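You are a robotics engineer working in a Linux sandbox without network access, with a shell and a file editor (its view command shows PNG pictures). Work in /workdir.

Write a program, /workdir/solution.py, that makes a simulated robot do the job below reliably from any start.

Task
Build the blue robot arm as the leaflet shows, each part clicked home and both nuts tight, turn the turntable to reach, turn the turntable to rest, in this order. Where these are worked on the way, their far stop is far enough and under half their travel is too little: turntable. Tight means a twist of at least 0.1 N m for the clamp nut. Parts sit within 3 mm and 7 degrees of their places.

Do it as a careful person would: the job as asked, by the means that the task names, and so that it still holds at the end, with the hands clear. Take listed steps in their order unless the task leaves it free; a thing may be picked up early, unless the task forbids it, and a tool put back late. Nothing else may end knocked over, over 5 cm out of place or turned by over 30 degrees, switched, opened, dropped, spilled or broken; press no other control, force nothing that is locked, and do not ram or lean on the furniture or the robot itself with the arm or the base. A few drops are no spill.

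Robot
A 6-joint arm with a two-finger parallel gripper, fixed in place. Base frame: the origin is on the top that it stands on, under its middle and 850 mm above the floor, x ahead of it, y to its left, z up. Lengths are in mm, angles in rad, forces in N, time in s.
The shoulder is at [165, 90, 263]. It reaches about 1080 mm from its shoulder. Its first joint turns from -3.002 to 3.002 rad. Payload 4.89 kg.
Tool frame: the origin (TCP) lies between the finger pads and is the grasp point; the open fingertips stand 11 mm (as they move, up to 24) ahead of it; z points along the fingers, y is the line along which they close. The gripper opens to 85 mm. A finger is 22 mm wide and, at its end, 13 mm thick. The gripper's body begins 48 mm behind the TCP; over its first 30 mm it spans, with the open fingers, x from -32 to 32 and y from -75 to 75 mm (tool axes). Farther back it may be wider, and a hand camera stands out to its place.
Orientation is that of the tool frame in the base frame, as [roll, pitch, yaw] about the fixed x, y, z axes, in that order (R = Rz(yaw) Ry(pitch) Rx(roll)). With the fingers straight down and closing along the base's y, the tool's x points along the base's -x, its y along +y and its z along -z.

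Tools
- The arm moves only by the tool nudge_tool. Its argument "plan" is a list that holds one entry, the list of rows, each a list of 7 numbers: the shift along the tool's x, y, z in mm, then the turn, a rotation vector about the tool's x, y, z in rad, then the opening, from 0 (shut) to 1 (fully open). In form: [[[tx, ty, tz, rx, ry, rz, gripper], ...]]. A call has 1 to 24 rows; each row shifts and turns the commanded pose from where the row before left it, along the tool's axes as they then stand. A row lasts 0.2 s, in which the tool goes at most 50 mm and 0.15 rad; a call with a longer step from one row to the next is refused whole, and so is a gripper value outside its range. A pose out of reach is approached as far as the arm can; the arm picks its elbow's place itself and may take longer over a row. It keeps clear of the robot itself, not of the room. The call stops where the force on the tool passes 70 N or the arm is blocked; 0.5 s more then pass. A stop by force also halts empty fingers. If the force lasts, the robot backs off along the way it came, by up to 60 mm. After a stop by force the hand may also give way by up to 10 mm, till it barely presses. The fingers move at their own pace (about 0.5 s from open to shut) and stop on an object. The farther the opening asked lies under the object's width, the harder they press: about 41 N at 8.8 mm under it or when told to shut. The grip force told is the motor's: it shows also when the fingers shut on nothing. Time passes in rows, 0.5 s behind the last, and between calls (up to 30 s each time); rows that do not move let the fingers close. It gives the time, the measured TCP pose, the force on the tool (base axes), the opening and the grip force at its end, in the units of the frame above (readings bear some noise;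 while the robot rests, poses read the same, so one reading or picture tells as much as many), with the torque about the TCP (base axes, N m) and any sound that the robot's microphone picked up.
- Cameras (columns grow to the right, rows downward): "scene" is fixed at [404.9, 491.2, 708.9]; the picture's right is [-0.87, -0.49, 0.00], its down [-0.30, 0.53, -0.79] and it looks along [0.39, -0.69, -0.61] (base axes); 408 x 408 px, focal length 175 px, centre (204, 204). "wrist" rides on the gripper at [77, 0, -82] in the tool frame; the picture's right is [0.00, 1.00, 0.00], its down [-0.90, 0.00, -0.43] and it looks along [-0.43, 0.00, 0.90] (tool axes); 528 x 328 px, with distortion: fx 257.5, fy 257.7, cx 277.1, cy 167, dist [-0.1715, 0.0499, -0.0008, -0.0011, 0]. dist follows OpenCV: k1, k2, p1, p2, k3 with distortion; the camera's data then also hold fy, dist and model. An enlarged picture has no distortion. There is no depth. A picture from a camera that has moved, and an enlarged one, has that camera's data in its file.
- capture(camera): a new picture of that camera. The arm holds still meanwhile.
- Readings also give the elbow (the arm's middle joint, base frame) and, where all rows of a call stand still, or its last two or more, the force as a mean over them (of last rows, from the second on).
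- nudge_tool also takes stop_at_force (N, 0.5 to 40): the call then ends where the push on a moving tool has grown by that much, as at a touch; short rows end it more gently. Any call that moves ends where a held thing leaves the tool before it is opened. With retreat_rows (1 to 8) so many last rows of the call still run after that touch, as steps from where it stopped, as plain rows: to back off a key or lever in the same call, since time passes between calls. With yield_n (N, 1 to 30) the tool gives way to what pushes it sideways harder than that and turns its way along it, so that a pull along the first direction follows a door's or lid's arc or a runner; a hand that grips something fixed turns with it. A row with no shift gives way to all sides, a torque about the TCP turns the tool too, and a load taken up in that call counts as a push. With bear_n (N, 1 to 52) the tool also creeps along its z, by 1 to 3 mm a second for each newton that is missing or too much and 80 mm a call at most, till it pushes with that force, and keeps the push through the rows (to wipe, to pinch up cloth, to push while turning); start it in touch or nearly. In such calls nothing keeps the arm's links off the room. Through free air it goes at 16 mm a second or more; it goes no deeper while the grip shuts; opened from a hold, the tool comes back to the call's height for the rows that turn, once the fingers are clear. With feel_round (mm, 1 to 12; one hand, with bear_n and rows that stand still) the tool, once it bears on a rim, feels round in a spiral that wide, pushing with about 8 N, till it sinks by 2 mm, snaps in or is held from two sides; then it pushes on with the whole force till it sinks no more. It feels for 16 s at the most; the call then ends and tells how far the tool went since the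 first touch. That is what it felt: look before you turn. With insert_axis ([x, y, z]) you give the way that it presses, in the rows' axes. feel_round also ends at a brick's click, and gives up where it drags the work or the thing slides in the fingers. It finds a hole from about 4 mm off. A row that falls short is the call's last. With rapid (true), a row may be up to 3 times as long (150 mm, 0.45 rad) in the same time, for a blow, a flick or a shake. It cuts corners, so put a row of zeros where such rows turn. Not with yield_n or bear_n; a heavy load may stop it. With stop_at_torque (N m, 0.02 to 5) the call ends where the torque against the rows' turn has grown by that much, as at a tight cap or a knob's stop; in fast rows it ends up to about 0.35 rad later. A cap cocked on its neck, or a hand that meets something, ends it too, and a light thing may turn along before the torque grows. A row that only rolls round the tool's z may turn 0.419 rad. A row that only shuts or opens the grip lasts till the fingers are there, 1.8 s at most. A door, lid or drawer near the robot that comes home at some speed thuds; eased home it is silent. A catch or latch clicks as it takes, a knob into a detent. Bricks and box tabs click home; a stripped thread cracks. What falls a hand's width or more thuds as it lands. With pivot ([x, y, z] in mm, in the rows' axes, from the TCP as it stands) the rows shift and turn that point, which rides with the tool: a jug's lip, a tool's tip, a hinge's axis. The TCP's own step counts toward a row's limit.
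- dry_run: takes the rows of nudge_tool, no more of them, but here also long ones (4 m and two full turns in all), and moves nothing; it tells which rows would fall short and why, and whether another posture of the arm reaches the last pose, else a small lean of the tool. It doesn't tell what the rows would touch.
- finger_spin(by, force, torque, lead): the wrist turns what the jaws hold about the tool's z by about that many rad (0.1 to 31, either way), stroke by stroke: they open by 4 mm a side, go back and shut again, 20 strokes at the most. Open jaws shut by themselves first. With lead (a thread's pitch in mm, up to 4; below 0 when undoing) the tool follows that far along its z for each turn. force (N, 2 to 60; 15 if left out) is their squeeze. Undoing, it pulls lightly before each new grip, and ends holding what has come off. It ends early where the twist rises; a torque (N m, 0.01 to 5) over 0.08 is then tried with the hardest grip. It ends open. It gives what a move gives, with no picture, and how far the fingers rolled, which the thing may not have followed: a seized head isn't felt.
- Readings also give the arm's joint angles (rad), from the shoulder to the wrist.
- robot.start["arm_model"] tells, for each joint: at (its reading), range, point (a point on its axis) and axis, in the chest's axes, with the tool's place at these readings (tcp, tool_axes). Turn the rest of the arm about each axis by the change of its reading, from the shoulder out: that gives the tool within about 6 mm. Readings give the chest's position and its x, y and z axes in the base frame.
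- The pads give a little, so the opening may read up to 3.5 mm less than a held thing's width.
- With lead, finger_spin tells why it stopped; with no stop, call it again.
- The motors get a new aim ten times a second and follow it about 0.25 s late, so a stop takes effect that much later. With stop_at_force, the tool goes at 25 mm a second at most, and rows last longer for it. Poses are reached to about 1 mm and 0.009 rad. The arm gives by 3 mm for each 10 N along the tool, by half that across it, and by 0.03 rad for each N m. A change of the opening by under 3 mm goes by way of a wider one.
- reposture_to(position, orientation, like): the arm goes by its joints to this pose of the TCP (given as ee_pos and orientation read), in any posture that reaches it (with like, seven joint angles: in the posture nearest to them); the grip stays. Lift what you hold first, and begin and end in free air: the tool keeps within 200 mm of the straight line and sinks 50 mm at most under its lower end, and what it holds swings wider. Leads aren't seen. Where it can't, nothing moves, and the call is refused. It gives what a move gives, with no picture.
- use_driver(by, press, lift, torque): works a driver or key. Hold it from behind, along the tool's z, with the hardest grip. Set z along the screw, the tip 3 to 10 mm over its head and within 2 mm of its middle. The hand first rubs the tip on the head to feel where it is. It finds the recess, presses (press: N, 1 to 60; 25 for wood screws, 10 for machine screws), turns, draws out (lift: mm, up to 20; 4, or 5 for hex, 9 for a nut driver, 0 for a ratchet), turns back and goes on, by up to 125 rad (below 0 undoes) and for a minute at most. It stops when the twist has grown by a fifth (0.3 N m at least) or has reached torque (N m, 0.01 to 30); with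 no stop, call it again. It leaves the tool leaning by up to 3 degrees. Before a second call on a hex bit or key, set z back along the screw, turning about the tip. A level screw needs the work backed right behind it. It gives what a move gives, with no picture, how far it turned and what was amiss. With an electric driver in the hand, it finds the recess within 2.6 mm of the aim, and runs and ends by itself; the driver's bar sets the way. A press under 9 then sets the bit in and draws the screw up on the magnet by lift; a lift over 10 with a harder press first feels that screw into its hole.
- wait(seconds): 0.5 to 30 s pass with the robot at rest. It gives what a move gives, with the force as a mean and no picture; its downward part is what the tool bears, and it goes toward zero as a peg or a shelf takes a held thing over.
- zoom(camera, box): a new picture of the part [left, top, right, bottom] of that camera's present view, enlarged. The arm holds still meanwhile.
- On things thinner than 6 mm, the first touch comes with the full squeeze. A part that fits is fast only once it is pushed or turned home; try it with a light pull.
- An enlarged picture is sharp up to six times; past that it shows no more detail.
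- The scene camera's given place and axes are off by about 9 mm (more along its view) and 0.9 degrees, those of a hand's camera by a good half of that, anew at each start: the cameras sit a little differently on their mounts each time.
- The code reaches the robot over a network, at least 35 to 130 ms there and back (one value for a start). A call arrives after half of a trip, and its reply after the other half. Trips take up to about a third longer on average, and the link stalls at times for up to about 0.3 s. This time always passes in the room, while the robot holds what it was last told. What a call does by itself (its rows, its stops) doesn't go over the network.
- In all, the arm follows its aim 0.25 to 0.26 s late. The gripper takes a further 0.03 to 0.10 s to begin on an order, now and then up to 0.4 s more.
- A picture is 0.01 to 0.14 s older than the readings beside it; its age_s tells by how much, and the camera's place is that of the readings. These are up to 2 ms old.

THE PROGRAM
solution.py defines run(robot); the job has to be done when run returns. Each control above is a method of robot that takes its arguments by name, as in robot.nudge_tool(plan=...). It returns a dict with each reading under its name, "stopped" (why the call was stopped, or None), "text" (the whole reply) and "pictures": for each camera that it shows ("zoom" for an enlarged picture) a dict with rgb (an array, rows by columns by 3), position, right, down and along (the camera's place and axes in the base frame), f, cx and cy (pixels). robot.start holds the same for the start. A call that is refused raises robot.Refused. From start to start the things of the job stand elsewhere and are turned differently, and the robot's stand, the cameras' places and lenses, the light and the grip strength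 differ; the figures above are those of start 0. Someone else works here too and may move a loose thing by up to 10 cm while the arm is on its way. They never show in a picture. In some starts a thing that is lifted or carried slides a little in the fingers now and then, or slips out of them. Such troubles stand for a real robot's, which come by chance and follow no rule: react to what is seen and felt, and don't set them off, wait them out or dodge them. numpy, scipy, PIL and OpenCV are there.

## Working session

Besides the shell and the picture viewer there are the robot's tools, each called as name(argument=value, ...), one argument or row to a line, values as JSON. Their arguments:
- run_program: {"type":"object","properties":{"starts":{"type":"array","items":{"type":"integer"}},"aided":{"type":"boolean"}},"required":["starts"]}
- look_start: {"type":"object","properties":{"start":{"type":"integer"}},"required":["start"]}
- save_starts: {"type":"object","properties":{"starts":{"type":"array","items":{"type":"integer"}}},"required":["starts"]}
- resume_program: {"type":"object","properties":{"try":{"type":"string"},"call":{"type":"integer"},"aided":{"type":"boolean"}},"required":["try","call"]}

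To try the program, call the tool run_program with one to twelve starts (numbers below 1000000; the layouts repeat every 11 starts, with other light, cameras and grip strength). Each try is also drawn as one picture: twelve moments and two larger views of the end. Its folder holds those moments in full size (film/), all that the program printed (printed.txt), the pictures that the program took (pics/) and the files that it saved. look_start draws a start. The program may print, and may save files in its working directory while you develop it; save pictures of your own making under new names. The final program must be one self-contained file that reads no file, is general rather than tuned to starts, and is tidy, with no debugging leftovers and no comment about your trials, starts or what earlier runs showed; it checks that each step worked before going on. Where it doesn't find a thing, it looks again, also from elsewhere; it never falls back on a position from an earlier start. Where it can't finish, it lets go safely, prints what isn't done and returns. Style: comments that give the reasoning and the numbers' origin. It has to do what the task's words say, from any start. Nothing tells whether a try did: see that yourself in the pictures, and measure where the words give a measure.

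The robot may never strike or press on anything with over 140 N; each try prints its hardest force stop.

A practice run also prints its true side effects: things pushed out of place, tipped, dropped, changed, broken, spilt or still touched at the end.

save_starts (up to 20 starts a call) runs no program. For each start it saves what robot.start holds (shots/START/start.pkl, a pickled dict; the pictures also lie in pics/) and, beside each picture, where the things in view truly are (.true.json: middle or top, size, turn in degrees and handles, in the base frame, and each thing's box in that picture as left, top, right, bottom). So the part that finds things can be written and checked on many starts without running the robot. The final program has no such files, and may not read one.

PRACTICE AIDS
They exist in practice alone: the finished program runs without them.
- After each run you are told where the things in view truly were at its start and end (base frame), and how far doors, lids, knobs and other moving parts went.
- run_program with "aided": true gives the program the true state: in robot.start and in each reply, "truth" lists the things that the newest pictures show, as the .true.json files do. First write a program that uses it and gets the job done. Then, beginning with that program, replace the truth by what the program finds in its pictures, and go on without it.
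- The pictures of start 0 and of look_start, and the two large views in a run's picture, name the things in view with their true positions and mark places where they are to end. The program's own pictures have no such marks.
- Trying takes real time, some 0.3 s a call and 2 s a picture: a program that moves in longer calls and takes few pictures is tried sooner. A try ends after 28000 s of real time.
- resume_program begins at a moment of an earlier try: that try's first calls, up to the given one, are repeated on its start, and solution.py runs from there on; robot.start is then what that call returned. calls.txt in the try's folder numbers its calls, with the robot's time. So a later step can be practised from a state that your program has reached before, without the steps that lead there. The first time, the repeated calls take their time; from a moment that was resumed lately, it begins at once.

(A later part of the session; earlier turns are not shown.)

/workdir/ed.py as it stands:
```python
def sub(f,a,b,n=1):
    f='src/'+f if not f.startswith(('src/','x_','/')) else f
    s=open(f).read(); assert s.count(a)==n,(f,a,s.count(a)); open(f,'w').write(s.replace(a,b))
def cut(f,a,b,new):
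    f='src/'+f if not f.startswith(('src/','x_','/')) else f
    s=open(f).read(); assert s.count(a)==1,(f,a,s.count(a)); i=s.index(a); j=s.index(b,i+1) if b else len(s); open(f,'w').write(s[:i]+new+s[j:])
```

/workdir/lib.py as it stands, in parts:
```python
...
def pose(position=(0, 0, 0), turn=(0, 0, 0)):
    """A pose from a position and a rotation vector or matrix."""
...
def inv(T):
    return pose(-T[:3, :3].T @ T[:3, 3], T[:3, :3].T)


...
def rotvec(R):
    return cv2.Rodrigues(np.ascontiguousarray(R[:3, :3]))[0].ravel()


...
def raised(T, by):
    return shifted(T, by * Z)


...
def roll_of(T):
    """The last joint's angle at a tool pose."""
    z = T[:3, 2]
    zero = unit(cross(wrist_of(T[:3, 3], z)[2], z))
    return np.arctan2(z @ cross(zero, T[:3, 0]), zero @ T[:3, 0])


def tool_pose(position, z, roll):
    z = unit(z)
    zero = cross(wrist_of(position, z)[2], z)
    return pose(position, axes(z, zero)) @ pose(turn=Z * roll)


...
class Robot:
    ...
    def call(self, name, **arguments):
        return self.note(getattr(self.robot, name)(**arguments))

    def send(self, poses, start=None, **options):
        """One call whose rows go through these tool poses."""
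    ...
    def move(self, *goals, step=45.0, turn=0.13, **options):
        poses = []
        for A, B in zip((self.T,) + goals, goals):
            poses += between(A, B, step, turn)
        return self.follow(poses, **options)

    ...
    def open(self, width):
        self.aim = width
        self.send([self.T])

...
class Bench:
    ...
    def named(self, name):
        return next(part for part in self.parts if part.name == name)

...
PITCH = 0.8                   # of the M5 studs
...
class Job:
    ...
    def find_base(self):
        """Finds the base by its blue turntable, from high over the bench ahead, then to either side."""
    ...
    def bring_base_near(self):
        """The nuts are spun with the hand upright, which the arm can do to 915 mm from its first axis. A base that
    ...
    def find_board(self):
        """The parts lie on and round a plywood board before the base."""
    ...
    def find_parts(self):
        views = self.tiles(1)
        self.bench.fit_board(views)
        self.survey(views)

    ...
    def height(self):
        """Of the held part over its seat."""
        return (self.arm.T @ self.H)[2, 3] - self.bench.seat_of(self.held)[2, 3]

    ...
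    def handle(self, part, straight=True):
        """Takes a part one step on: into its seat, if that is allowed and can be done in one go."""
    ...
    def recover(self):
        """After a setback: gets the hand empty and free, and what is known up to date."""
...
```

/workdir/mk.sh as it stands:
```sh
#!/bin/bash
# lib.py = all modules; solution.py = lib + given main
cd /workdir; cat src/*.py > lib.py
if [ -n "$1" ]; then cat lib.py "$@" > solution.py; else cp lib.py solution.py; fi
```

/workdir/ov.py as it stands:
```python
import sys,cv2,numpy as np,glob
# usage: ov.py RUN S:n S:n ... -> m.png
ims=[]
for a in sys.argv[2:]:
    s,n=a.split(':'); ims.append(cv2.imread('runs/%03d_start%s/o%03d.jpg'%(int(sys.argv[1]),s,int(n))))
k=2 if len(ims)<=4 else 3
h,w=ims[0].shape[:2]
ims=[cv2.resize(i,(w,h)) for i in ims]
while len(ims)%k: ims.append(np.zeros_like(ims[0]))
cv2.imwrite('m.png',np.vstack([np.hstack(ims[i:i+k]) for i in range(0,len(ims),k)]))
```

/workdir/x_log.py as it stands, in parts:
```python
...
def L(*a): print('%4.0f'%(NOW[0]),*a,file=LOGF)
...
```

run_program(
  starts=[9,10,12,13,19,16,17,11],
)

```text
start 9: the program ran to its end; ended at 1539 s after 712 calls; force stops 0; side effects: none; picture: runs/021_start9/film.png
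truly, at the start (base frame, mm): robot arm base middle [885.0, 205.0, 31.0], turned 0.0 degrees; clamp bar middle [703.0, 108.0, 10.0], turned 70.0 degrees; control board middle [1037.0, 71.0, 10.0], turned 175.0 degrees; battery pack middle [889.0, -93.0, 17.0], turned 43.0 degrees; shoulder servo middle [500.0, -73.0, 27.0], turned 164.0 degrees; clamp nut middle [463.0, 123.0, 7.0], turned 25.0 degrees; clamp nut middle [411.0, -20.0, 7.0], turned 136.0 degrees; upper arm middle [444.0, 58.0, 23.0], turned -119.0 degrees; elbow servo middle [601.0, -9.0, 26.0], turned -5.0 degrees; servo clip middle [758.0, -104.0, 13.0], turned -172.0 degrees; forearm middle [596.0, -109.0, 10.0], turned 152.0 degrees; claw plate middle [863.0, 44.0, 19.0], turned 88.0 degrees; claw servo middle [816.0, 112.0, 15.0], turned 81.0 degrees; claw finger middle [756.0, -3.0, 14.0], turned 4.0 degrees; claw finger middle [994.0, -52.0, 6.0], turned 140.0 degrees; turntable middle [869.0, 208.0, 68.0], turned to 0.0 degrees (shut 0.0, open 120.0)
truly, at the end (base frame, mm): robot arm base middle [884.0, 206.0, 31.0], turned 0.0 degrees; clamp bar middle [869.0, 221.0, 93.0], turned -1.0 degrees; control board middle [967.0, 184.0, 26.0], turned 1.0 degrees; battery pack middle [966.0, 238.0, 22.0], turned 0.0 degrees; shoulder servo middle [868.0, 207.0, 88.0], turned 0.0 degrees; clamp nut middle [834.0, 221.0, 104.0], turned -10.0 degrees; clamp nut middle [902.0, 222.0, 104.0], turned 91.0 degrees; upper arm middle [848.0, 199.0, 145.0], turned 0.0 degrees; elbow servo middle [846.0, 193.0, 209.0], turned 0.0 degrees; servo clip middle [846.0, 208.0, 199.0], turned 0.0 degrees; forearm middle [788.0, 175.0, 228.0], turned 1.0 degrees; claw plate middle [711.0, 174.0, 242.0],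 turned 0.0 degrees; claw servo middle [711.0, 174.0, 251.0], turned 1.0 degrees; claw finger middle [659.0, 191.0, 242.0], turned 0.0 degrees; claw finger middle [659.0, 156.0, 242.0], turned 1.0 degrees; turntable middle [868.0, 209.0, 68.0], turned to 0.0 degrees (shut 0.0, open 120.0)
truly, parts that move: turntable turns from 0 (shut) to 120 (open) degrees: 0 at the start, 0 to 120 on the way, 0 at the end
right clamp nut: it no longer lies where it did
The arm is built, and was turned to REACH and back to REST.

start 10: the program ran to its end; ended at 1363 s after 704 calls; force stops 0; side effects: none; picture: runs/021_start10/film.png
truly, at the start (base frame, mm): robot arm base middle [885.0, 205.0, 31.0], turned 0.0 degrees; clamp bar middle [415.0, 101.0, 4.0], turned 61.0 degrees; control board middle [896.0, 52.0, 18.0], turned 88.0 degrees; battery pack middle [909.0, -60.0, 19.0], turned -65.0 degrees; shoulder servo middle [515.0, 112.0, 23.0], turned 102.0 degrees; clamp nut middle [618.0, 29.0, 15.0], turned 132.0 degrees; clamp nut middle [466.0, -59.0, 8.0], turned -84.0 degrees; upper arm middle [521.0, -11.0, 27.0], turned -45.0 degrees; elbow servo middle [419.0, -20.0, 18.0], turned -21.0 degrees; servo clip middle [723.0, 127.0, 13.0], turned 21.0 degrees; forearm middle [726.0, -52.0, 28.0], turned 55.0 degrees; claw plate middle [820.0, -14.0, 19.0], turned -100.0 degrees; claw servo middle [645.0, 125.0, 15.0], turned 156.0 degrees; claw finger middle [805.0, 105.0, 10.0], turned 177.0 degrees; turntable middle [869.0, 208.0, 68.0], turned to 0.0 degrees (shut 0.0, open 120.0); relay middle [441.0, 580.0, 303.0], turned 0.0 degrees
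truly, at the end (base frame, mm): robot arm base middle [884.0, 205.0, 31.0], turned 0.0 degrees; clamp bar middle [869.0, 222.0, 93.0], turned 0.0 degrees; control board middle [967.0, 183.0, 26.0], turned 0.0 degrees; battery pack middle [966.0, 237.0, 22.0], turned 0.0 degrees; shoulder servo middle [868.0, 207.0, 88.0], turned 0.0 degrees; clamp nut middle [834.0, 221.0, 104.0], turned 115.0 degrees; clamp nut middle [902.0, 221.0, 104.0], turned 108.0 degrees; upper arm middle [848.0, 198.0, 145.0], turned 0.0 degrees; elbow servo middle [846.0, 193.0, 209.0], turned 0.0 degrees; servo clip middle [846.0, 207.0, 199.0], turned -180.0 degrees; forearm middle [788.0, 175.0, 229.0], turned 0.0 degrees; claw plate middle [711.0, 176.0, 242.0], turned -1.0 degrees; claw servo middle [711.0, 176.0, 251.0], turned -1.0 degrees; claw finger middle [805.0, 105.0, 10.0], turned 177.0 degrees; claw finger middle [659.0, 159.0, 242.0], turned 0.0 degrees; turntable middle [868.0, 208.0, 68.0], turned to 0.0 degrees (shut 0.0, open 120.0)
truly, parts that move: turntable turns from 0 (shut) to 120 (open) degrees: 0 at the start, 0 to 1.5 on the way, 0 at the end; fifth-lowest-row far-right drawer slides from 0 (shut) to 118 (open) mm: 4 at the start, 4 to 4 on the way, 4 at the end; sweep button slides from 0 (shut) to 3 (open) mm: -0 at the start, -0 to -0 on the way, -0 at the end
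blue claw finger: no grip on it was found
blue claw finger: no grip on it was found
blue claw finger: no grip on it was found
blue claw finger: no grip on it was found
blue claw finger: no grip on it was found
blue claw finger: no grip on it was found
blue claw finger: no grip on it was found
blue claw finger: no grip on it was found
blue claw finger: no grip on it was found
blue claw finger: no grip on it was found
blue claw finger: no grip on it was found
blue claw finger: no grip on it was found
blue claw finger: no grip on it was found
blue claw finger: no grip on it was found
Giving up the blue claw finger could not be put in
Not done: the blue claw finger is not in; the turntable was not turned to REACH; the turntable was not turned back to REST.

start 12: the program ran to its end; ended at 1328 s after 655 calls; force stops 0; side effects: none; picture: runs/021_start12/film.png
truly, at the start (base frame, mm): robot arm base middle [771.0, -481.0, 31.0], turned -45.0 degrees; clamp bar middle [785.0, -751.0, 4.0], turned -66.0 degrees; control board middle [737.0, -610.0, 10.0], turned 165.0 degrees; battery pack middle [565.0, -559.0, 19.0], turned 1.0 degrees; shoulder servo middle [486.0, -331.0, 24.0], turned -15.0 degrees; clamp nut middle [645.0, -617.0, 15.0], turned 176.0 degrees; clamp nut middle [482.0, -534.0, 15.0], turned 172.0 degrees; upper arm middle [317.0, -308.0, 19.0], turned -70.0 degrees; elbow servo middle [363.0, -204.0, 18.0], turned 167.0 degrees; servo clip middle [268.0, -263.0, 13.0], turned -83.0 degrees; forearm middle [380.0, -513.0, 26.0], turned 157.0 degrees; claw plate middle [563.0, -437.0, 19.0], turned 170.0 degrees; claw servo middle [472.0, -622.0, 15.0], turned -166.0 degrees; claw finger middle [359.0, -365.0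, 14.0], turned 122.0 degrees; claw finger middle [605.0, -666.0, 14.0], turned -110.0 degrees; turntable middle [762.0, -467.0, 68.0], turned to 0.0 degrees (shut 0.0, open 120.0)
truly, at the end (base frame, mm): robot arm base middle [771.0, -480.0, 31.0], turned -45.0 degrees; clamp bar middle [771.0, -458.0, 93.0], turned -45.0 degrees; control board middle [814.0, -554.0, 26.0], turned -45.0 degrees; battery pack middle [851.0, -515.0, 22.0], turned -46.0 degrees; shoulder servo middle [760.0, -468.0, 88.0], turned -45.0 degrees; clamp nut middle [746.0, -434.0, 104.0], turned -178.0 degrees; clamp nut middle [795.0, -481.0, 104.0], turned 161.0 degrees; upper arm middle [740.0, -459.0, 145.0], turned -45.0 degrees; elbow servo middle [735.0, -462.0, 209.0], turned -45.0 degrees; servo clip middle [745.0, -452.0, 199.0], turned -45.0 degrees; forearm middle [681.0, -433.0, 228.0], turned -46.0 degrees; claw plate middle [628.0, -378.0, 242.0], turned -46.0 degrees; claw servo middle [628.0, -378.0, 251.0], turned -46.0 degrees; claw finger middle [604.0, -328.0, 242.0], turned -46.0 degrees; claw finger middle [579.0, -352.0, 242.0], turned -46.0 degrees; turntable middle [761.0, -467.0, 68.0], turned to 0.0 degrees (shut 0.0, open 120.0)
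truly, parts that move: turntable turns from 0 (shut) to 120 (open) degrees: 0 at the start, 0 to 120 on the way, 0 at the end
The arm is built, and was turned to REACH and back to REST.

start 13: the program ran to its end; ended at 1307 s after 638 calls; force stops 0; side effects: none; picture: runs/021_start13/film.png
truly, at the start (base frame, mm): robot arm base middle [885.0, 205.0, 31.0], turned 0.0 degrees; clamp bar middle [447.0, -101.0, 4.0], turned -5.0 degrees; control board middle [914.0, 78.0, 18.0], turned -80.0 degrees; battery pack middle [861.0, -67.0, 19.0], turned 19.0 degrees; shoulder servo middle [426.0, 126.0, 19.0], turned 71.0 degrees; clamp nut middle [592.0, -109.0, 7.0], turned -123.0 degrees; upper arm middle [521.0, 110.0, 23.0], turned 91.0 degrees; elbow servo middle [584.0, 62.0, 26.0], turned -168.0 degrees; servo clip middle [666.0, 127.0, 13.0], turned -2.0 degrees; forearm middle [505.0, -35.0, 28.0], turned -30.0 degrees; claw plate middle [830.0, 70.0, 19.0], turned 148.0 degrees; claw servo middle [683.0, 40.0, 23.0], turned 179.0 degrees; claw finger middle [696.0, -15.0, 14.0], turned 24.0 degrees; claw finger middle [735.0, 118.0, 11.0], turned 83.0 degrees; turntable middle [869.0, 208.0, 68.0], turned to 0.0 degrees (shut 0.0, open 120.0); robot arm leaflet middle [613.0, 403.0, 133.0], turned 3.0 degrees
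truly, at the end (base frame, mm): robot arm base middle [884.0, 206.0, 31.0], turned 0.0 degrees; clamp bar middle [869.0, 222.0, 93.0], turned 0.0 degrees; control board middle [967.0, 184.0, 26.0], turned 0.0 degrees; battery pack middle [966.0, 238.0, 21.0], turned 0.0 degrees; shoulder servo middle [868.0, 207.0, 88.0], turned 0.0 degrees; clamp nut middle [902.0, 222.0, 104.0], turned 58.0 degrees; clamp nut middle [834.0, 221.0, 104.0], turned -90.0 degrees; upper arm middle [848.0, 199.0, 145.0], turned 0.0 degrees; elbow servo middle [846.0, 193.0, 209.0], turned 0.0 degrees; servo clip middle [846.0, 208.0, 199.0], turned -1.0 degrees; forearm middle [788.0, 176.0, 228.0], turned 0.0 degrees; claw plate middle [711.0, 177.0, 242.0], turned -1.0 degrees; claw servo middle [711.0, 177.0, 251.0], turned -1.0 degrees; claw finger middle [659.0, 195.0, 242.0], turned -1.0 degrees; claw finger middle [658.0, 161.0, 242.0], turned -1.0 degrees; turntable middle [868.0, 209.0, 68.0], turned to 0.0 degrees (shut 0.0, open 120.0)
truly, parts that move: turntable turns from 0 (shut) to 120 (open) degrees: 0 at the start, 0 to 120 on the way, 0 at the end; fifth-lowest-row far-right drawer slides from 0 (shut) to 118 (open) mm: 4 at the start, 4 to 4 on the way, 4 at the end
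The arm is built, and was turned to REACH and back to REST.

start 19: the program ran to its end; ended at 1484 s after 653 calls; force stops 0; side effects: none; picture: runs/021_start19/film.png
truly, at the start (base frame, mm): robot arm base middle [885.0, 205.0, 31.0], turned 0.0 degrees; clamp bar middle [562.0, -51.0, 12.0], turned -64.0 degrees; control board middle [877.0, 53.0, 18.0], turned 63.0 degrees; battery pack middle [962.0, 33.0, 15.0], turned 16.0 degrees; shoulder servo middle [575.0, 131.0, 19.0], turned 166.0 degrees; clamp nut middle [726.0, 52.0, 15.0], turned 46.0 degrees; clamp nut middle [995.0, 100.0, 7.0], turned -125.0 degrees; upper arm middle [685.0, 97.0, 27.0], turned -71.0 degrees; elbow servo middle [460.0, 131.0, 18.0], turned 163.0 degrees; servo clip middle [876.0, -69.0, 17.0], turned -112.0 degrees; forearm middle [429.0, -34.0, 20.0], turned -138.0 degrees; claw plate middle [1075.0, 20.0, 11.0], turned 25.0 degrees; claw servo middle [796.0, 93.0, 23.0], turned 43.0 degrees; claw finger middle [713.0, -58.0, 14.0], turned 0.0 degrees; claw finger middle [822.0, -67.0, 14.0], turned -114.0 degrees; turntable middle [869.0, 208.0, 68.0], turned to 0.0 degrees (shut 0.0, open 120.0)
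truly, at the end (base frame, mm): robot arm base middle [884.0, 205.0, 31.0], turned 0.0 degrees; clamp bar middle [869.0, 221.0, 93.0], turned 0.0 degrees; control board middle [967.0, 183.0, 26.0], turned 0.0 degrees; battery pack middle [966.0, 237.0, 21.0], turned 0.0 degrees; shoulder servo middle [868.0, 207.0, 88.0], turned 0.0 degrees; clamp nut middle [834.0, 221.0, 104.0], turned 17.0 degrees; clamp nut middle [902.0, 221.0, 104.0], turned 132.0 degrees; upper arm middle [848.0, 198.0, 145.0], turned 0.0 degrees; elbow servo middle [846.0, 193.0, 209.0], turned 0.0 degrees; servo clip middle [846.0, 207.0, 199.0], turned 0.0 degrees; forearm middle [788.0, 175.0, 228.0], turned 0.0 degrees; claw plate middle [711.0, 175.0, 242.0], turned 0.0 degrees; claw servo middle [711.0, 175.0, 251.0], turned 0.0 degrees; claw finger middle [659.0, 192.0, 242.0], turned 0.0 degrees; claw finger middle [659.0, 158.0, 242.0], turned 0.0 degrees; turntable middle [868.0, 208.0, 68.0], turned to 0.0 degrees (shut 0.0, open 120.0)
truly, parts that move: turntable turns from 0 (shut) to 120 (open) degrees: 0 at the start, 0 to 120 on the way, 0 at the end
The arm is built, and was turned to REACH and back to REST.

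start 16: the program ran to its end; ended at 1547 s after 649 calls; force stops 0; side effects: none; picture: runs/021_start16/film.png
truly, at the start (base frame, mm): robot arm base middle [885.0, 205.0, 31.0], turned 0.0 degrees; control board middle [896.0, 52.0, 18.0], turned 88.0 degrees; battery pack middle [927.0, -17.0, 19.0], turned 38.0 degrees; shoulder servo middle [574.0, 106.0, 25.0], turned 32.0 degrees; upper arm middle [670.0, 117.0, 23.0], turned -54.0 degrees; elbow servo middle [700.0, -16.0, 26.0], turned -65.0 degrees; servo clip middle [447.0, 41.0, 13.0], turned -170.0 degrees; forearm middle [697.0, -97.0, 20.0], turned 175.0 degrees; claw plate middle [793.0, 76.0, 19.0], turned 163.0 degrees; claw servo middle [807.0, -4.0, 23.0], turned -46.0 degrees; claw finger middle [525.0, -13.0, 14.0], turned -70.0 degrees; claw finger middle [805.0, -52.0, 14.0], turned 0.0 degrees; turntable middle [869.0, 208.0, 68.0], turned to 0.0 degrees (shut 0.0, open 120.0)
truly, at the end (base frame, mm): robot arm base middle [884.0, 206.0, 31.0], turned 0.0 degrees; clamp bar middle [869.0, 222.0, 93.0], turned 179.0 degrees; control board middle [967.0, 184.0, 26.0], turned 0.0 degrees; battery pack middle [966.0, 238.0, 21.0], turned 0.0 degrees; shoulder servo middle [868.0, 207.0, 88.0], turned -1.0 degrees; clamp nut middle [834.0, 222.0, 104.0], turned 16.0 degrees; clamp nut middle [902.0, 222.0, 104.0], turned 174.0 degrees; upper arm middle [848.0, 199.0, 145.0], turned 0.0 degrees; elbow servo middle [845.0, 194.0, 209.0], turned 0.0 degrees; servo clip middle [846.0, 208.0, 199.0], turned -1.0 degrees; forearm middle [787.0, 177.0, 228.0], turned -1.0 degrees; claw plate middle [710.0, 178.0, 242.0], turned -1.0 degrees; claw servo middle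 [710.0, 177.0, 251.0], turned 0.0 degrees; claw finger middle [658.0, 195.0, 242.0], turned 0.0 degrees; claw finger middle [658.0, 161.0, 242.0], turned -1.0 degrees; turntable middle [868.0, 209.0, 68.0], turned to 0.0 degrees (shut 0.0, open 120.0)
truly, parts that move: turntable turns from 0 (shut) to 120 (open) degrees: 0 at the start, 0 to 120 on the way, 0 at the end; proto drawer slides from 0 (shut) to 118 (open) mm: 0 at the start, 0 to 0 on the way, 0 at the end; nuts drawer slides from 0 (shut) to 118 (open) mm: 0 at the start, 0 to 0 on the way, 0 at the end; fifth-lowest-row far-right drawer slides from 0 (shut) to 118 (open) mm: 4 at the start, 4 to 4 on the way, 4 at the end; servo angle dial turns from -90 (shut) to 90 (open) degrees: -0 at the start, -0 to -0 on the way, -0 at the end; batteries drawer slides from 0 (shut) to 118 (open) mm: 0 at the start, 0 to 0 on the way, 0 at the end; bolts drawer slides from 0 (shut) to 118 (open) mm: 0 at the start, 0 to 0 on the way, 0 at the end; servos drawer slides from 0 (shut) to 118 (open) mm: 0 at the start, 0 to 0 on the way, 0 at the end
clamp bar: the fingers shut to 0 mm on it, not to 16
The arm is built, and was turned to REACH and back to REST.

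start 17: the program ran to its end; ended at 1308 s after 633 calls; force stops 0; side effects: none; picture: runs/021_start17/film.png
truly, at the start (base frame, mm): robot arm base middle [959.0, 208.0, 31.0], turned -2.0 degrees; clamp bar middle [486.0, 129.0, 4.0], turned -40.0 degrees; control board middle [908.0, 88.0, 18.0], turned -145.0 degrees; battery pack middle [899.0, -88.0, 18.0], turned -49.0 degrees; shoulder servo middle [594.0, 83.0, 27.0], turned -51.0 degrees; clamp nut middle [516.0, 24.0, 15.0], turned 14.0 degrees; clamp nut middle [947.0, 29.0, 7.0], turned 97.0 degrees; upper arm middle [714.0, -48.0, 27.0], turned -24.0 degrees; elbow servo middle [437.0, 13.0, 18.0], turned 30.0 degrees; servo clip middle [410.0, -50.0, 13.0], turned 177.0 degrees; forearm middle [628.0, -50.0, 28.0], turned 176.0 degrees; claw plate middle [812.0, 52.0, 19.0], turned 90.0 degrees; claw servo middle [694.0, -102.0, 15.0], turned 50.0 degrees; claw finger middle [922.0, -21.0, 14.0], turned 7.0 degrees; claw finger middle [805.0, -52.0, 14.0], turned 0.0 degrees; turntable middle [943.0, 212.0, 68.0], turned to 0.0 degrees (shut 0.0, open 120.0)
truly, at the end (base frame, mm): robot arm base middle [916.0, 198.0, 31.0], turned -2.0 degrees; clamp bar middle [899.0, 215.0, 93.0], turned -3.0 degrees; control board middle [998.0, 174.0, 26.0], turned -2.0 degrees; battery pack middle [999.0, 228.0, 22.0], turned -2.0 degrees; shoulder servo middle [900.0, 200.0, 88.0], turned -2.0 degrees; clamp nut middle [934.0, 214.0, 104.0], turned -113.0 degrees; clamp nut middle [866.0, 216.0, 104.0], turned 75.0 degrees; upper arm middle [879.0, 193.0, 145.0], turned -2.0 degrees; elbow servo middle [877.0, 187.0, 209.0], turned -2.0 degrees; servo clip middle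 [878.0, 202.0, 199.0], turned -3.0 degrees; forearm middle [818.0, 172.0, 228.0], turned -2.0 degrees; claw plate middle [741.0, 175.0, 242.0], turned -3.0 degrees; claw servo middle [741.0, 175.0, 251.0], turned -2.0 degrees; claw finger middle [690.0, 195.0, 242.0], turned -2.0 degrees; claw finger middle [689.0, 161.0, 242.0], turned -3.0 degrees; turntable middle [900.0, 202.0, 68.0], turned to 0.0 degrees (shut 0.0, open 120.0)
truly, parts that move: turntable turns from 0 (shut) to 120 (open) degrees: 0 at the start, 0 to 120 on the way, 0 at the end
left clamp nut: there is no room to put it down
The arm is built, and was turned to REACH and back to REST.

start 11: the program ran to its end; ended at 1178 s after 447 calls; force stops 0; side effects: none; picture: runs/021_start11/film.png
truly, at the start (base frame, mm): robot arm base middle [885.0, 205.0, 31.0], turned 0.0 degrees; clamp bar middle [700.0, 71.0, 12.0], turned -3.0 degrees; control board middle [996.0, 20.0, 10.0], turned -62.0 degrees; battery pack middle [919.0, -79.0, 19.0], turned 81.0 degrees; shoulder servo middle [604.0, 106.0, 24.0], turned -144.0 degrees; clamp nut middle [1074.0, -26.0, 7.0], turned -64.0 degrees; clamp nut middle [541.0, 5.0, 15.0], turned 59.0 degrees; upper arm middle [486.0, 73.0, 25.0], turned 153.0 degrees; elbow servo middle [601.0, -9.0, 26.0], turned -5.0 degrees; servo clip middle [467.0, -48.0, 17.0], turned 9.0 degrees; forearm middle [661.0, -100.0, 20.0], turned 179.0 degrees; claw plate middle [812.0, 56.0, 19.0], turned 3.0 degrees; claw servo middle [707.0, 113.0, 15.0], turned -156.0 degrees; claw finger middle [809.0, -78.0, 14.0], turned 131.0 degrees; claw finger middle [744.0, -17.0, 14.0], turned -4.0 degrees; turntable middle [869.0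, 208.0, 68.0], turned to 0.0 degrees (shut 0.0, open 120.0)
truly, at the end (base frame, mm): robot arm base middle [883.0, 205.0, 31.0], turned 0.0 degrees; clamp bar middle [868.0, 221.0, 93.0], turned -1.0 degrees; battery pack middle [965.0, 237.0, 22.0], turned 0.0 degrees; shoulder servo middle [867.0, 207.0, 88.0], turned -1.0 degrees; clamp nut middle [1074.0, -26.0, 7.0], turned -64.0 degrees; clamp nut middle [833.0, 221.0, 104.0], turned 36.0 degrees; upper arm middle [486.0, 73.0, 25.0], turned 153.0 degrees; elbow servo middle [601.0, -10.0, 26.0], turned -5.0 degrees; servo clip middle [467.0, -48.0, 17.0], turned 9.0 degrees; forearm middle [661.0, -100.0, 20.0], turned 179.0 degrees; claw plate middle [812.0, 56.0, 19.0], turned 3.0 degrees; claw servo middle [707.0, 113.0, 15.0], turned -156.0 degrees; claw finger middle [809.0, -78.0, 14.0], turned 131.0 degrees; claw finger middle [744.0, -17.0, 14.0], turned -4.0 degrees; turntable middle [867.0, 208.0, 68.0], turned to 0.0 degrees (shut 0.0, open 120.0); plywood parts board middle [710.0, 5.0, 12.0], turned 0.0 degrees
truly, parts that move: turntable turns from 0 (shut) to 120 (open) degrees: 0 at the start, 0 to 1.2 on the way, 0 at the end
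left clamp nut: it did not come tight
left clamp nut: it slipped out of the fingers
Giving up the left clamp nut was not found
Not done: the left clamp nut is not in; the right clamp nut is not in; the upper arm is not in; the elbow servo is not in; the servo clip is not in; the forearm is not in; the claw plate is not in; the claw servo is not in; the green claw finger is not in; the blue claw finger is not in; the turntable was not turned to REACH; the turntable was not turned back to REST.
```

```bash
cd /workdir; sed -n '/== left clamp/,$p' runs/021_start11/log.txt | cut -c1-230 | head -60; grep -h "regard" runs/021*/log.txt | awk '{print $6}' | sort -n | uniq -c
```

```text
 301 == left clamp nut  rt 586 cpu 113
 310   examine 0.61 [541.1   4.9   8. ][-0.   0.   4.9] moved 0.5 0.02 ['o17', 'o18']
 310   take w16.7+12 tip[0. 0. 5.] dir[ 0.  0. -1.] lean 0 roll -0.1 cost 2.6 seat 
 329   holds w16.8 [ 0.3  0.  -0.2][0. 0. 0.]
 334   regard 0.52 0.54 drift 0.1 [-0.  -0.1 -0. ][-0.1  0.5  0. ] 
 334   track 0.59 [-0.1 -0.   0. ][0.  0.  0.1] angle -0.2 ['o19']
 341      nudge_ {'stop_at_force': 3} h=5.4 F [0.9 1.5 0.1] w16.5 ['stopped in row 5: force']
 400      finger {} [834.3 220.8 128.4] F [-0.6 -0.4  0.9] w26.0 ['fingers rolled: 18.151', 'strokes: 7']
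 466      finger {} [833.7 220.6 126.6] F [-0.8  0.9 -0.1] w26.0 ['fingers rolled: 18.85', 'strokes: 7']
 538      finger {} [834.  220.7 125.5] F [-0.3  0.7 -0.1] w26.1 ['fingers rolled: 13.526', 'strokes: 7', 'stopped: it turns too hard, or the strokes slip, at about 0.18 N m']
 612      finger {} [835. 221. 124.] F [-0.3 -0.2  0.9] w25.9 ['fingers rolled: 13.526', 'strokes: 9']
 675      finger {} [833.9 221.7 124.6] F [ 0.1 -0.7 -0.1] w25.9 ['fingers rolled: 7.208', 'strokes: 8']
 754      finger {} [833.9 221.9 124.3] F [-0.5  0.6  0.2] w26.2 ['fingers rolled: 16.301', 'strokes: 10']
 822      finger {} [833.8 221.4 124.4] F [-0.7 -0.2  0.4] w25.9 ['fingers rolled: 10.28', 'strokes: 9']
 895      finger {} [833.2 221.2 123.6] F [-0.6 -0.4 -0.4] w26.0 ['fingers rolled: 7.121', 'strokes: 10']
 899   SETBACK it did not come tight
 900 == left clamp nut  rt 1207 cpu 122
 908   examine 0.38 [833.5 221.5  96.4][ -1.3  -0.6 178.2] moved 5.7 0.03 ['o20', 'o21']
 908   search 2 {'left clam': 0.41}
 908   take w16.7+12 tip[0. 0. 5.] dir[ 0.  0. -1.] lean 1 roll 0.1 cost 4.2 seat 
 930      nudge_ {} h=22.7 F [-0.1  0.1 -0.1] w0.2 ['stopped in row 4: the held thing left the tool']
 930   SETBACK it slipped out of the fingers
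 930 == left clamp nut  rt 1241 cpu 131
 936   examine 0.03 [833.6 223.2  69.5][ 1.3  3.1 -2.4] moved 1.5 0.05 ['o22', 'o23']
 936   search 2 {'left clam': 0.27}
 936   examine 0.23 [866.7 282.1   0.1][  1.7  -1.1 -36.7] moved 2.2 0.55 ['o24', 'o25']
 947   search 2 {'left clam': 0.0}
 979   search 9 {'left clam': 0.0}
1060   search 23 {'left clam': 0.48}
1077   examine 0.08 [301.2 190.5  -1.5][  0.1 -17.1  15.5] moved 3.5 0.18 ['o26', 'o27']
1077   search 2 {'left clam': 0.25}
1077   examine 0.25 [300.8 174.6   0. ][-0.1 -0.2 -4.2] moved 0.1 0.12 ['o28', 'o29']
1154   search 23 {'left clam': 0.0}
1154 GIVING UP Traceback (most recent call last):
  File "solution.py", line 2233, in run
    try: job.do()
         ~~~~~~^^
  File "solution.py", line 2151, in do
    self.build()
    ~~~~~~~~~~^^
  File "solution.py", line 2100, in build
    self.handle(part, straight)
    ~~~~~~~~~~~^^^^^^^^^^^^^^^^
  File "solution.py", line 2187, in g
    r=f(self,*a,**k)
  File "solution.py", line 2028, in handle
    views = self.locate(part)
  File "solution.py", line 1828, in locate
    raise Stuck(f"the {part.name} was not found")
<run_path>.Stuck: the left clamp nut was not found

1178 END rt 1535 cpu 196
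      2 0.0
     29 0.1
     24 0.2
     14 0.3
     13 0.4
      6 0.5
     10 0.6
      1 0.7
      4 0.8
      5 0.9
      3 1.0
      1 1.1
      1 1.2
      1 1.4
      1 1.5
```

```bash
cd /workdir && sed -n '/== servo clip/,$p' runs/021_start10/log.txt | cut -c1-200 | grep -v "nudge\|track\|regard\|home\|holds" | head -50; grep -h "SLIP" runs/021*/log.txt
```

```text
 827 == servo clip  rt 1147 cpu 141
 838   examine 0.73 [722.7 126.5   0.1][-0.  -0.1 21.4] moved 0.1 0.01 ['o37', 'o38']
 838   take w48.4+12 tip[ 0. -5. 11.] dir[ 0. -0. -1.] lean 0 roll 1.2 cost 1.0 seat 
 879   sits servo clip True 0.69 0.71 [-0.2  0.4 -0.9][0.5 0.8 0.7] ['o40']
 879 == blue claw finger ASIDE rt 1223 cpu 165
 906   examine 0.60 [779.8 108.1   3.7][ 21.4  -1.9 177.3] moved 0.5 0.01 ['o41', 'o42']
 906   SETBACK no grip on it was found
 908 == forearm  rt 1243 cpu 167
 917   examine 0.38 [754.5 -11.3   8.1][ 0.4 -0.2 55. ] moved 0.1 0.00 ['o43', 'o44']
 917   search 2 {'forearm': 0.38}
 917   take w13.8+12 tip[0. 0. 7.] dir[ 0.  0. -1.] lean 0 roll -1.2 cost 1.1 seat 
 965   sits forearm True 0.60 0.61 [ 0.3  0.3 -0.3][ 0.3 -0.1 -0.1] ['o46']
 965 == claw plate  rt 1316 cpu 185
 973   examine 0.62 [814.6 -40.4   8.1][   0.    -0.1 -100.3] moved 0.2 0.01 ['o47', 'o48']
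 973   take w13.8+12 tip[ 0.  0. 10.] dir[ 0.  0. -1.] lean 0 roll 1.5 cost 0.8 seat 
1008   sits claw plate True 0.65 0.66 [ 0.2  0.4 -0.7][-0.3  0.7 -0.3] ['o50']
1008 == claw servo  rt 1364 cpu 190
1018   examine 0.60 [644.5 124.8   0. ][  0.1   0.  156.4] moved 0.1 0.01 ['o51', 'o52']
1018   take w32.0+12 tip[-6.  0. 14.] dir[-0.3  0.  -1. ] lean 15 roll -2.7 cost 3.3 seat 
1064   sits claw servo True 0.65 0.67 [ 0.7 -0.1 -0.5][-0.1 -1.   0.2] ['o54']
1064 == green claw finger  rt 1426 cpu 200
1080   examine 0.54 [1086.2  138.6    0. ][ 0.3  0.1 45. ] moved 0.6 0.01 ['o55', 'o56']
1080   take w9.2+35 tip[-16.  -7.   8.] dir[ 0.5  0.2 -0.9] lean 30 roll -0.5 cost 10.6 seat twist -0.70
1098 == green claw finger  rt 1454 cpu 203
1114   examine 0.63 [1099.3  130.9    0. ][0.3 0.1 3.6] moved 3.6 0.03 ['o57', 'o58']
1114   take w9.2+12 tip[-17.  -7.  10.] dir[ 0.5  0.2 -0.9] lean 30 roll -0.5 cost 13.2 PARK 
1130   parking [713.2  -4.5   8. ][  0.   0. -30.] [713.2  -4.5   8. ][  0.   0. -30.]
1142 == green claw finger  rt 1493 cpu 207
1152   examine 0.49 [711.4  -6.6   8. ][ -0.1   0.  -30.5] moved 2.5 0.01 ['o59', 'o60']
1152   take w9.2+12 tip[-19.  -8.   4.] dir[ 0.  0. -1.] lean 0 roll -0.1 cost 3.2 seat 
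1187   sits green claw finger True 0.60 0.60 [ 0.   0.7 -0.4][ 0.  -0.5  0.3] ['o62']
1187 == blue claw finger  rt 1539 cpu 212
1200   examine 0.60 [779.7 108.2   3.6][ 21.3  -1.8 177.2] moved 0.1 0.00 ['o63', 'o64']
1200   SETBACK no grip on it was found
1200 == blue claw finger  rt 1556 cpu 215
1213   examine 0.56 [779.5 108.2   3.7][ 21.5  -1.9 177.3] moved 0.2 0.00 ['o65', 'o66']
1213   SETBACK no grip on it was found
1213 == blue claw finger  rt 1573 cpu 219
1226   examine 0.51 [779.7 108.3   2.8][ 21.4  -1.8 177.3] moved 0.9 0.00 ['o67', 'o68']
1226   SETBACK no grip on it was found
1226 == blue claw finger  rt 1585 cpu 221
1239   examine 0.61 [779.6 108.1   3.6][ 21.4  -1.8 177.3] moved 0.8 0.00 ['o69', 'o70']
1239   SETBACK no grip on it was found
1239 == blue claw finger  rt 1597 cpu 224
1252   examine 0.60 [779.7 108.3   3.6][ 21.4  -1.8 177.3] moved 0.2 0.00 ['o71', 'o72']
1252   SETBACK no grip on it was found
1252 == blue claw finger  rt 1611 cpu 227
1266   examine 0.58 [779.9 108.2   3.6][ 21.2  -1.7 177.2] moved 0.2 0.01 ['o73', 'o74']
1266   SETBACK no grip on it was found
1266 == blue claw finger  rt 1624 cpu 230
 535   regard 0.20 0.62 drift 0.3 [-2.6 -0.6  1.3][ 0.1 -1.4  0.1] SLIP
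1187   regard 0.17 0.46 drift 0.4 [0.2 0.4 2.1][ 0.1 -2.4 -0.7] SLIP
1367   regard 0.08 0.42 drift 0.1 [-0.3 -1.1  2.3][-0.1 -0.5  0.4] SLIP
```

```bash
cd /workdir && cat > x_nut.py <<'E'

def screw_on(self):
    arm = self.arm
    touched = not arm.move(raised(arm.T, 1.5 - self.height()), step=1.5, stop_at_force=3)
    part=self.held; L('grip',arm.robot.wait(seconds=.5)['grasp_force'])
    part.T, self.held = arm.T @ self.H, None
    def full(r): L('TEXT',[l for l in r['text'].split('\n') if l.split(':')[0] not in ('time','ee_pos','orientation','joint angles','elbow','chest position','chest axes')],'roll %.2f'%roll_of(arm.T))
    def own(tq,step):
        arm.aim=25; arm.move(tool_pose(arm.T[:3,3],-Z,-1),turn=.14); arm.open(0); t0=arm.torque[2]; T0=arm.T
        r=arm.send([arm.T@pose(turn=Z*step*k) for k in range(1,21)],stop_at_torque=tq); full(r); L('own',tq,step,'before %.3f after %.3f rolled %.2f'%(t0,arm.torque[2],rotvec(inv(T0)@arm.T)[2]))
        arm.call('wait',seconds=1); L('  wait %.3f'%arm.torque[2]); arm.open(25)
    full(arm.call("finger_spin", by=31, force=15, torque=.2, lead=PITCH))
    own(.15,.05)
    full(arm.call("finger_spin", by=10, force=15, torque=.2, lead=PITCH))
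    for k in range(3):
        r=arm.call("finger_spin", by=10, force=15, torque=.06, lead=PITCH); full(r)
        if 'stopped' in r['text']: break
    own(.13,.02); own(.15,.05); own(.2,.02)
    arm.aim=25; arm.move(tool_pose(arm.T[:3,3],-Z,-1),turn=.14); arm.open(0); out=[]
    for k in range(14):
        T0=arm.T; arm.send([arm.T@pose(turn=Z*.04)]*3); out.append((round(roll_of(arm.T),2),round(float(arm.torque[2]),2)))
    L('steps',out); arm.open(25)
    full(arm.call("finger_spin", by=4, force=15, torque=.13, lead=PITCH))
    full(arm.call("finger_spin", by=4, force=40, torque=.13, lead=PITCH))
    full(arm.call("finger_spin", by=4, force=60, torque=.13))
    return True
Job.screw_on=screw_on
def do(self):
    self.find_base(); self.bring_base_near(); self.find_board(); self.find_parts()
    for n in ('clamp bar','left clamp nut'):
        p=self.bench.named(n)
        for k in range(3):
            if not p.seated:
                try: self.handle(p)
                except Setback: self.recover()
Job.do=do
E
./mk.sh x_log.py x_nut.py; python3 ov.py 21 10:41 10:42 10:63 10:55 2>&1 | tail -3
```

```text
(no output)
```

run_program(
  starts=[11,7,3],
)

```text
start 11: the program ran to its end; ended at 471 s after 169 calls; force stops 0; side effects: none; picture: runs/022_start11/film.png
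truly, at the start (base frame, mm): robot arm base middle [885.0, 205.0, 31.0], turned 0.0 degrees; clamp bar middle [700.0, 71.0, 12.0], turned -3.0 degrees; control board middle [996.0, 20.0, 10.0], turned -62.0 degrees; battery pack middle [919.0, -79.0, 19.0], turned 81.0 degrees; shoulder servo middle [604.0, 106.0, 24.0], turned -144.0 degrees; clamp nut middle [1074.0, -26.0, 7.0], turned -64.0 degrees; clamp nut middle [541.0, 5.0, 15.0], turned 59.0 degrees; upper arm middle [486.0, 73.0, 25.0], turned 153.0 degrees; elbow servo middle [601.0, -9.0, 26.0], turned -5.0 degrees; servo clip middle [467.0, -48.0, 17.0], turned 9.0 degrees; forearm middle [661.0, -100.0, 20.0], turned 179.0 degrees; claw plate middle [812.0, 56.0, 19.0], turned 3.0 degrees; claw servo middle [707.0, 113.0, 15.0], turned -156.0 degrees; claw finger middle [809.0, -78.0, 14.0], turned 131.0 degrees; claw finger middle [744.0, -17.0, 14.0], turned -4.0 degrees; turntable middle [869.0, 208.0, 68.0], turned to 0.0 degrees (shut 0.0, open 120.0)
truly, at the end (base frame, mm): robot arm base middle [884.0, 205.0, 31.0], turned 0.0 degrees; clamp bar middle [868.0, 221.0, 93.0], turned -1.0 degrees; control board middle [996.0, 20.0, 10.0], turned -62.0 degrees; battery pack middle [919.0, -79.0, 19.0], turned 81.0 degrees; shoulder servo middle [604.0, 106.0, 24.0], turned -144.0 degrees; clamp nut middle [1074.0, -26.0, 7.0], turned -64.0 degrees; clamp nut middle [834.0, 222.0, 104.0], turned 46.0 degrees; upper arm middle [486.0, 73.0, 25.0], turned 153.0 degrees; elbow servo middle [601.0, -9.0, 26.0], turned -5.0 degrees; servo clip middle [467.0, -48.0, 17.0], turned 9.0 degrees; forearm middle [661.0, -100.0, 20.0], turned 179.0 degrees; claw plate middle [812.0, 56.0, 19.0],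 turned 3.0 degrees; claw servo middle [707.0, 113.0, 15.0], turned -156.0 degrees; claw finger middle [809.0, -78.0, 14.0], turned 131.0 degrees; claw finger middle [744.0, -17.0, 14.0], turned -4.0 degrees; turntable middle [868.0, 209.0, 68.0], turned to 0.0 degrees (shut 0.0, open 120.0)
truly, parts that move: turntable turns from 0 (shut) to 120 (open) degrees: 0 at the start, 0 to 0.5 on the way, 0 at the end
Not done: the battery pack is not in; the control board is not in; the shoulder servo is not in; the right clamp nut is not in; the upper arm is not in; the elbow servo is not in; the servo clip is not in; the forearm is not in; the claw plate is not in; the claw servo is not in; the green claw finger is not in; the blue claw finger is not in; the turntable was not turned to REACH; the turntable was not turned back to REST.

start 7: the program ran to its end; ended at 461 s after 199 calls; force stops 0; side effects: none; picture: runs/022_start7/film.png
truly, at the start (base frame, mm): robot arm base middle [867.0, 200.0, 31.0], turned -3.0 degrees; clamp bar middle [858.0, 41.0, 9.0], turned -179.0 degrees; control board middle [965.0, 53.0, 10.0], turned 121.0 degrees; battery pack middle [619.0, -89.0, 18.0], turned 79.0 degrees; shoulder servo middle [519.0, 128.0, 19.0], turned 85.0 degrees; clamp nut middle [798.0, 4.0, 15.0], turned 179.0 degrees; upper arm middle [421.0, 69.0, 27.0], turned 110.0 degrees; elbow servo middle [358.0, -35.0, 18.0], turned -103.0 degrees; servo clip middle [555.0, -46.0, 21.0], turned 121.0 degrees; forearm middle [719.0, -85.0, 28.0], turned -164.0 degrees; claw plate middle [712.0, 56.0, 19.0], turned 3.0 degrees; claw servo middle [459.0, -100.0, 15.0], turned -61.0 degrees; claw finger middle [722.0, 0.0,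 14.0], turned 179.0 degrees; claw finger middle [604.0, 105.0, 10.0], turned -167.0 degrees; turntable middle [851.0, 204.0, 68.0], turned to 0.0 degrees (shut 0.0, open 120.0); plywood parts board middle [610.0, 5.0, 12.0], turned 0.0 degrees
truly, at the end (base frame, mm): robot arm base middle [866.0, 200.0, 31.0], turned -3.0 degrees; clamp bar middle [851.0, 216.0, 93.0], turned 176.0 degrees; control board middle [965.0, 53.0, 10.0], turned 121.0 degrees; battery pack middle [619.0, -89.0, 18.0], turned 79.0 degrees; shoulder servo middle [519.0, 128.0, 19.0], turned 85.0 degrees; clamp nut middle [817.0, 219.0, 104.0], turned 5.0 degrees; clamp nut middle [798.0, 4.0, 15.0], turned 179.0 degrees; upper arm middle [421.0, 69.0, 27.0], turned 110.0 degrees; elbow servo middle [358.0, -35.0, 18.0], turned -103.0 degrees; servo clip middle [555.0, -46.0, 21.0], turned 121.0 degrees; forearm middle [719.0, -85.0, 28.0], turned -164.0 degrees; claw plate middle [712.0, 56.0, 19.0], turned 3.0 degrees; claw servo middle [459.0, -100.0, 15.0], turned -61.0 degrees; claw finger middle [722.0, 0.0, 14.0], turned 179.0 degrees; claw finger middle [604.0, 105.0, 10.0], turned -167.0 degrees; turntable middle [850.0, 204.0, 68.0], turned to 0.0 degrees (shut 0.0, open 120.0)
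truly, parts that move: turntable turns from 0 (shut) to 120 (open) degrees: 0 at the start, 0 to 0 on the way, 0 at the end; fifth-lowest-row far-right drawer slides from 0 (shut) to 118 (open) mm: 4 at the start, 4 to 4 on the way, 4 at the end; servo tester switch turns from -12 (shut) to 12 (open) degrees: -12 at the start, -12 to -12 on the way, -12 at the end
Not done: the battery pack is not in; the control board is not in; the shoulder servo is not in; the right clamp nut is not in; the upper arm is not in; the elbow servo is not in; the servo clip is not in; the forearm is not in; the claw plate is not in; the claw servo is not in; the green claw finger is not in; the blue claw finger is not in; the turntable was not turned to REACH; the turntable was not turned back to REST.

start 3: the program ran to its end; ended at 433 s after 165 calls; force stops 0; side effects: none; picture: runs/022_start3/film.png
truly, at the start (base frame, mm): robot arm base middle [771.0, -481.0, 31.0], turned -45.0 degrees; clamp bar middle [552.0, -410.0, 11.0], turned 29.0 degrees; control board middle [594.0, -583.0, 18.0], turned 61.0 degrees; battery pack middle [566.0, -658.0, 19.0], turned 131.0 degrees; shoulder servo middle [476.0, -608.0, 25.0], turned 137.0 degrees; clamp nut middle [532.0, -507.0, 15.0], turned 121.0 degrees; clamp nut middle [285.0, -224.0, 7.0], turned -34.0 degrees; upper arm middle [352.0, -327.0, 25.0], turned -2.0 degrees; elbow servo middle [490.0, -347.0, 24.0], turned 173.0 degrees; servo clip middle [494.0, -472.0, 21.0], turned 35.0 degrees; forearm middle [372.0, -434.0, 28.0], turned 62.0 degrees; claw plate middle [835.0, -707.0, 11.0], turned 170.0 degrees; claw servo middle [614.0, -437.0, 15.0], turned -63.0 degrees; claw finger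 middle [734.0, -654.0, 6.0], turned -55.0 degrees; claw finger middle [664.0, -537.0, 14.0], turned 177.0 degrees; turntable middle [762.0, -467.0, 68.0], turned to 0.0 degrees (shut 0.0, open 120.0)
truly, at the end (base frame, mm): robot arm base middle [770.0, -480.0, 31.0], turned -45.0 degrees; clamp bar middle [769.0, -456.0, 93.0], turned -42.0 degrees; control board middle [594.0, -583.0, 18.0], turned 61.0 degrees; battery pack middle [566.0, -658.0, 19.0], turned 131.0 degrees; shoulder servo middle [476.0, -608.0, 25.0], turned 137.0 degrees; clamp nut middle [744.0, -434.0, 104.0], turned 115.0 degrees; upper arm middle [352.0, -327.0, 25.0], turned -2.0 degrees; elbow servo middle [490.0, -347.0, 24.0], turned 173.0 degrees; servo clip middle [494.0, -472.0, 21.0], turned 35.0 degrees; forearm middle [372.0, -434.0, 28.0], turned 62.0 degrees; claw plate middle [835.0, -707.0, 11.0], turned 170.0 degrees; claw servo middle [614.0, -437.0, 15.0], turned -63.0 degrees; claw finger middle [734.0, -654.0, 6.0], turned -55.0 degrees; claw finger middle [664.0, -537.0, 14.0], turned 177.0 degrees; turntable middle [761.0, -466.0, 68.0], turned to 4.0 degrees (shut 0.0, open 120.0); plywood parts board middle [506.0, -499.0, 12.0], turned -45.0 degrees
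truly, parts that move: turntable turns from 0 (shut) to 120 (open) degrees: 0 at the start, 0 to 4.1 on the way, 4 at the end
Not done: the battery pack is not in; the control board is not in; the shoulder servo is not in; the right clamp nut is not in; the upper arm is not in; the elbow servo is not in; the servo clip is not in; the forearm is not in; the claw plate is not in; the claw servo is not in; the green claw finger is not in; the blue claw finger is not in; the turntable was not turned to REACH; the turntable was not turned back to REST.
```

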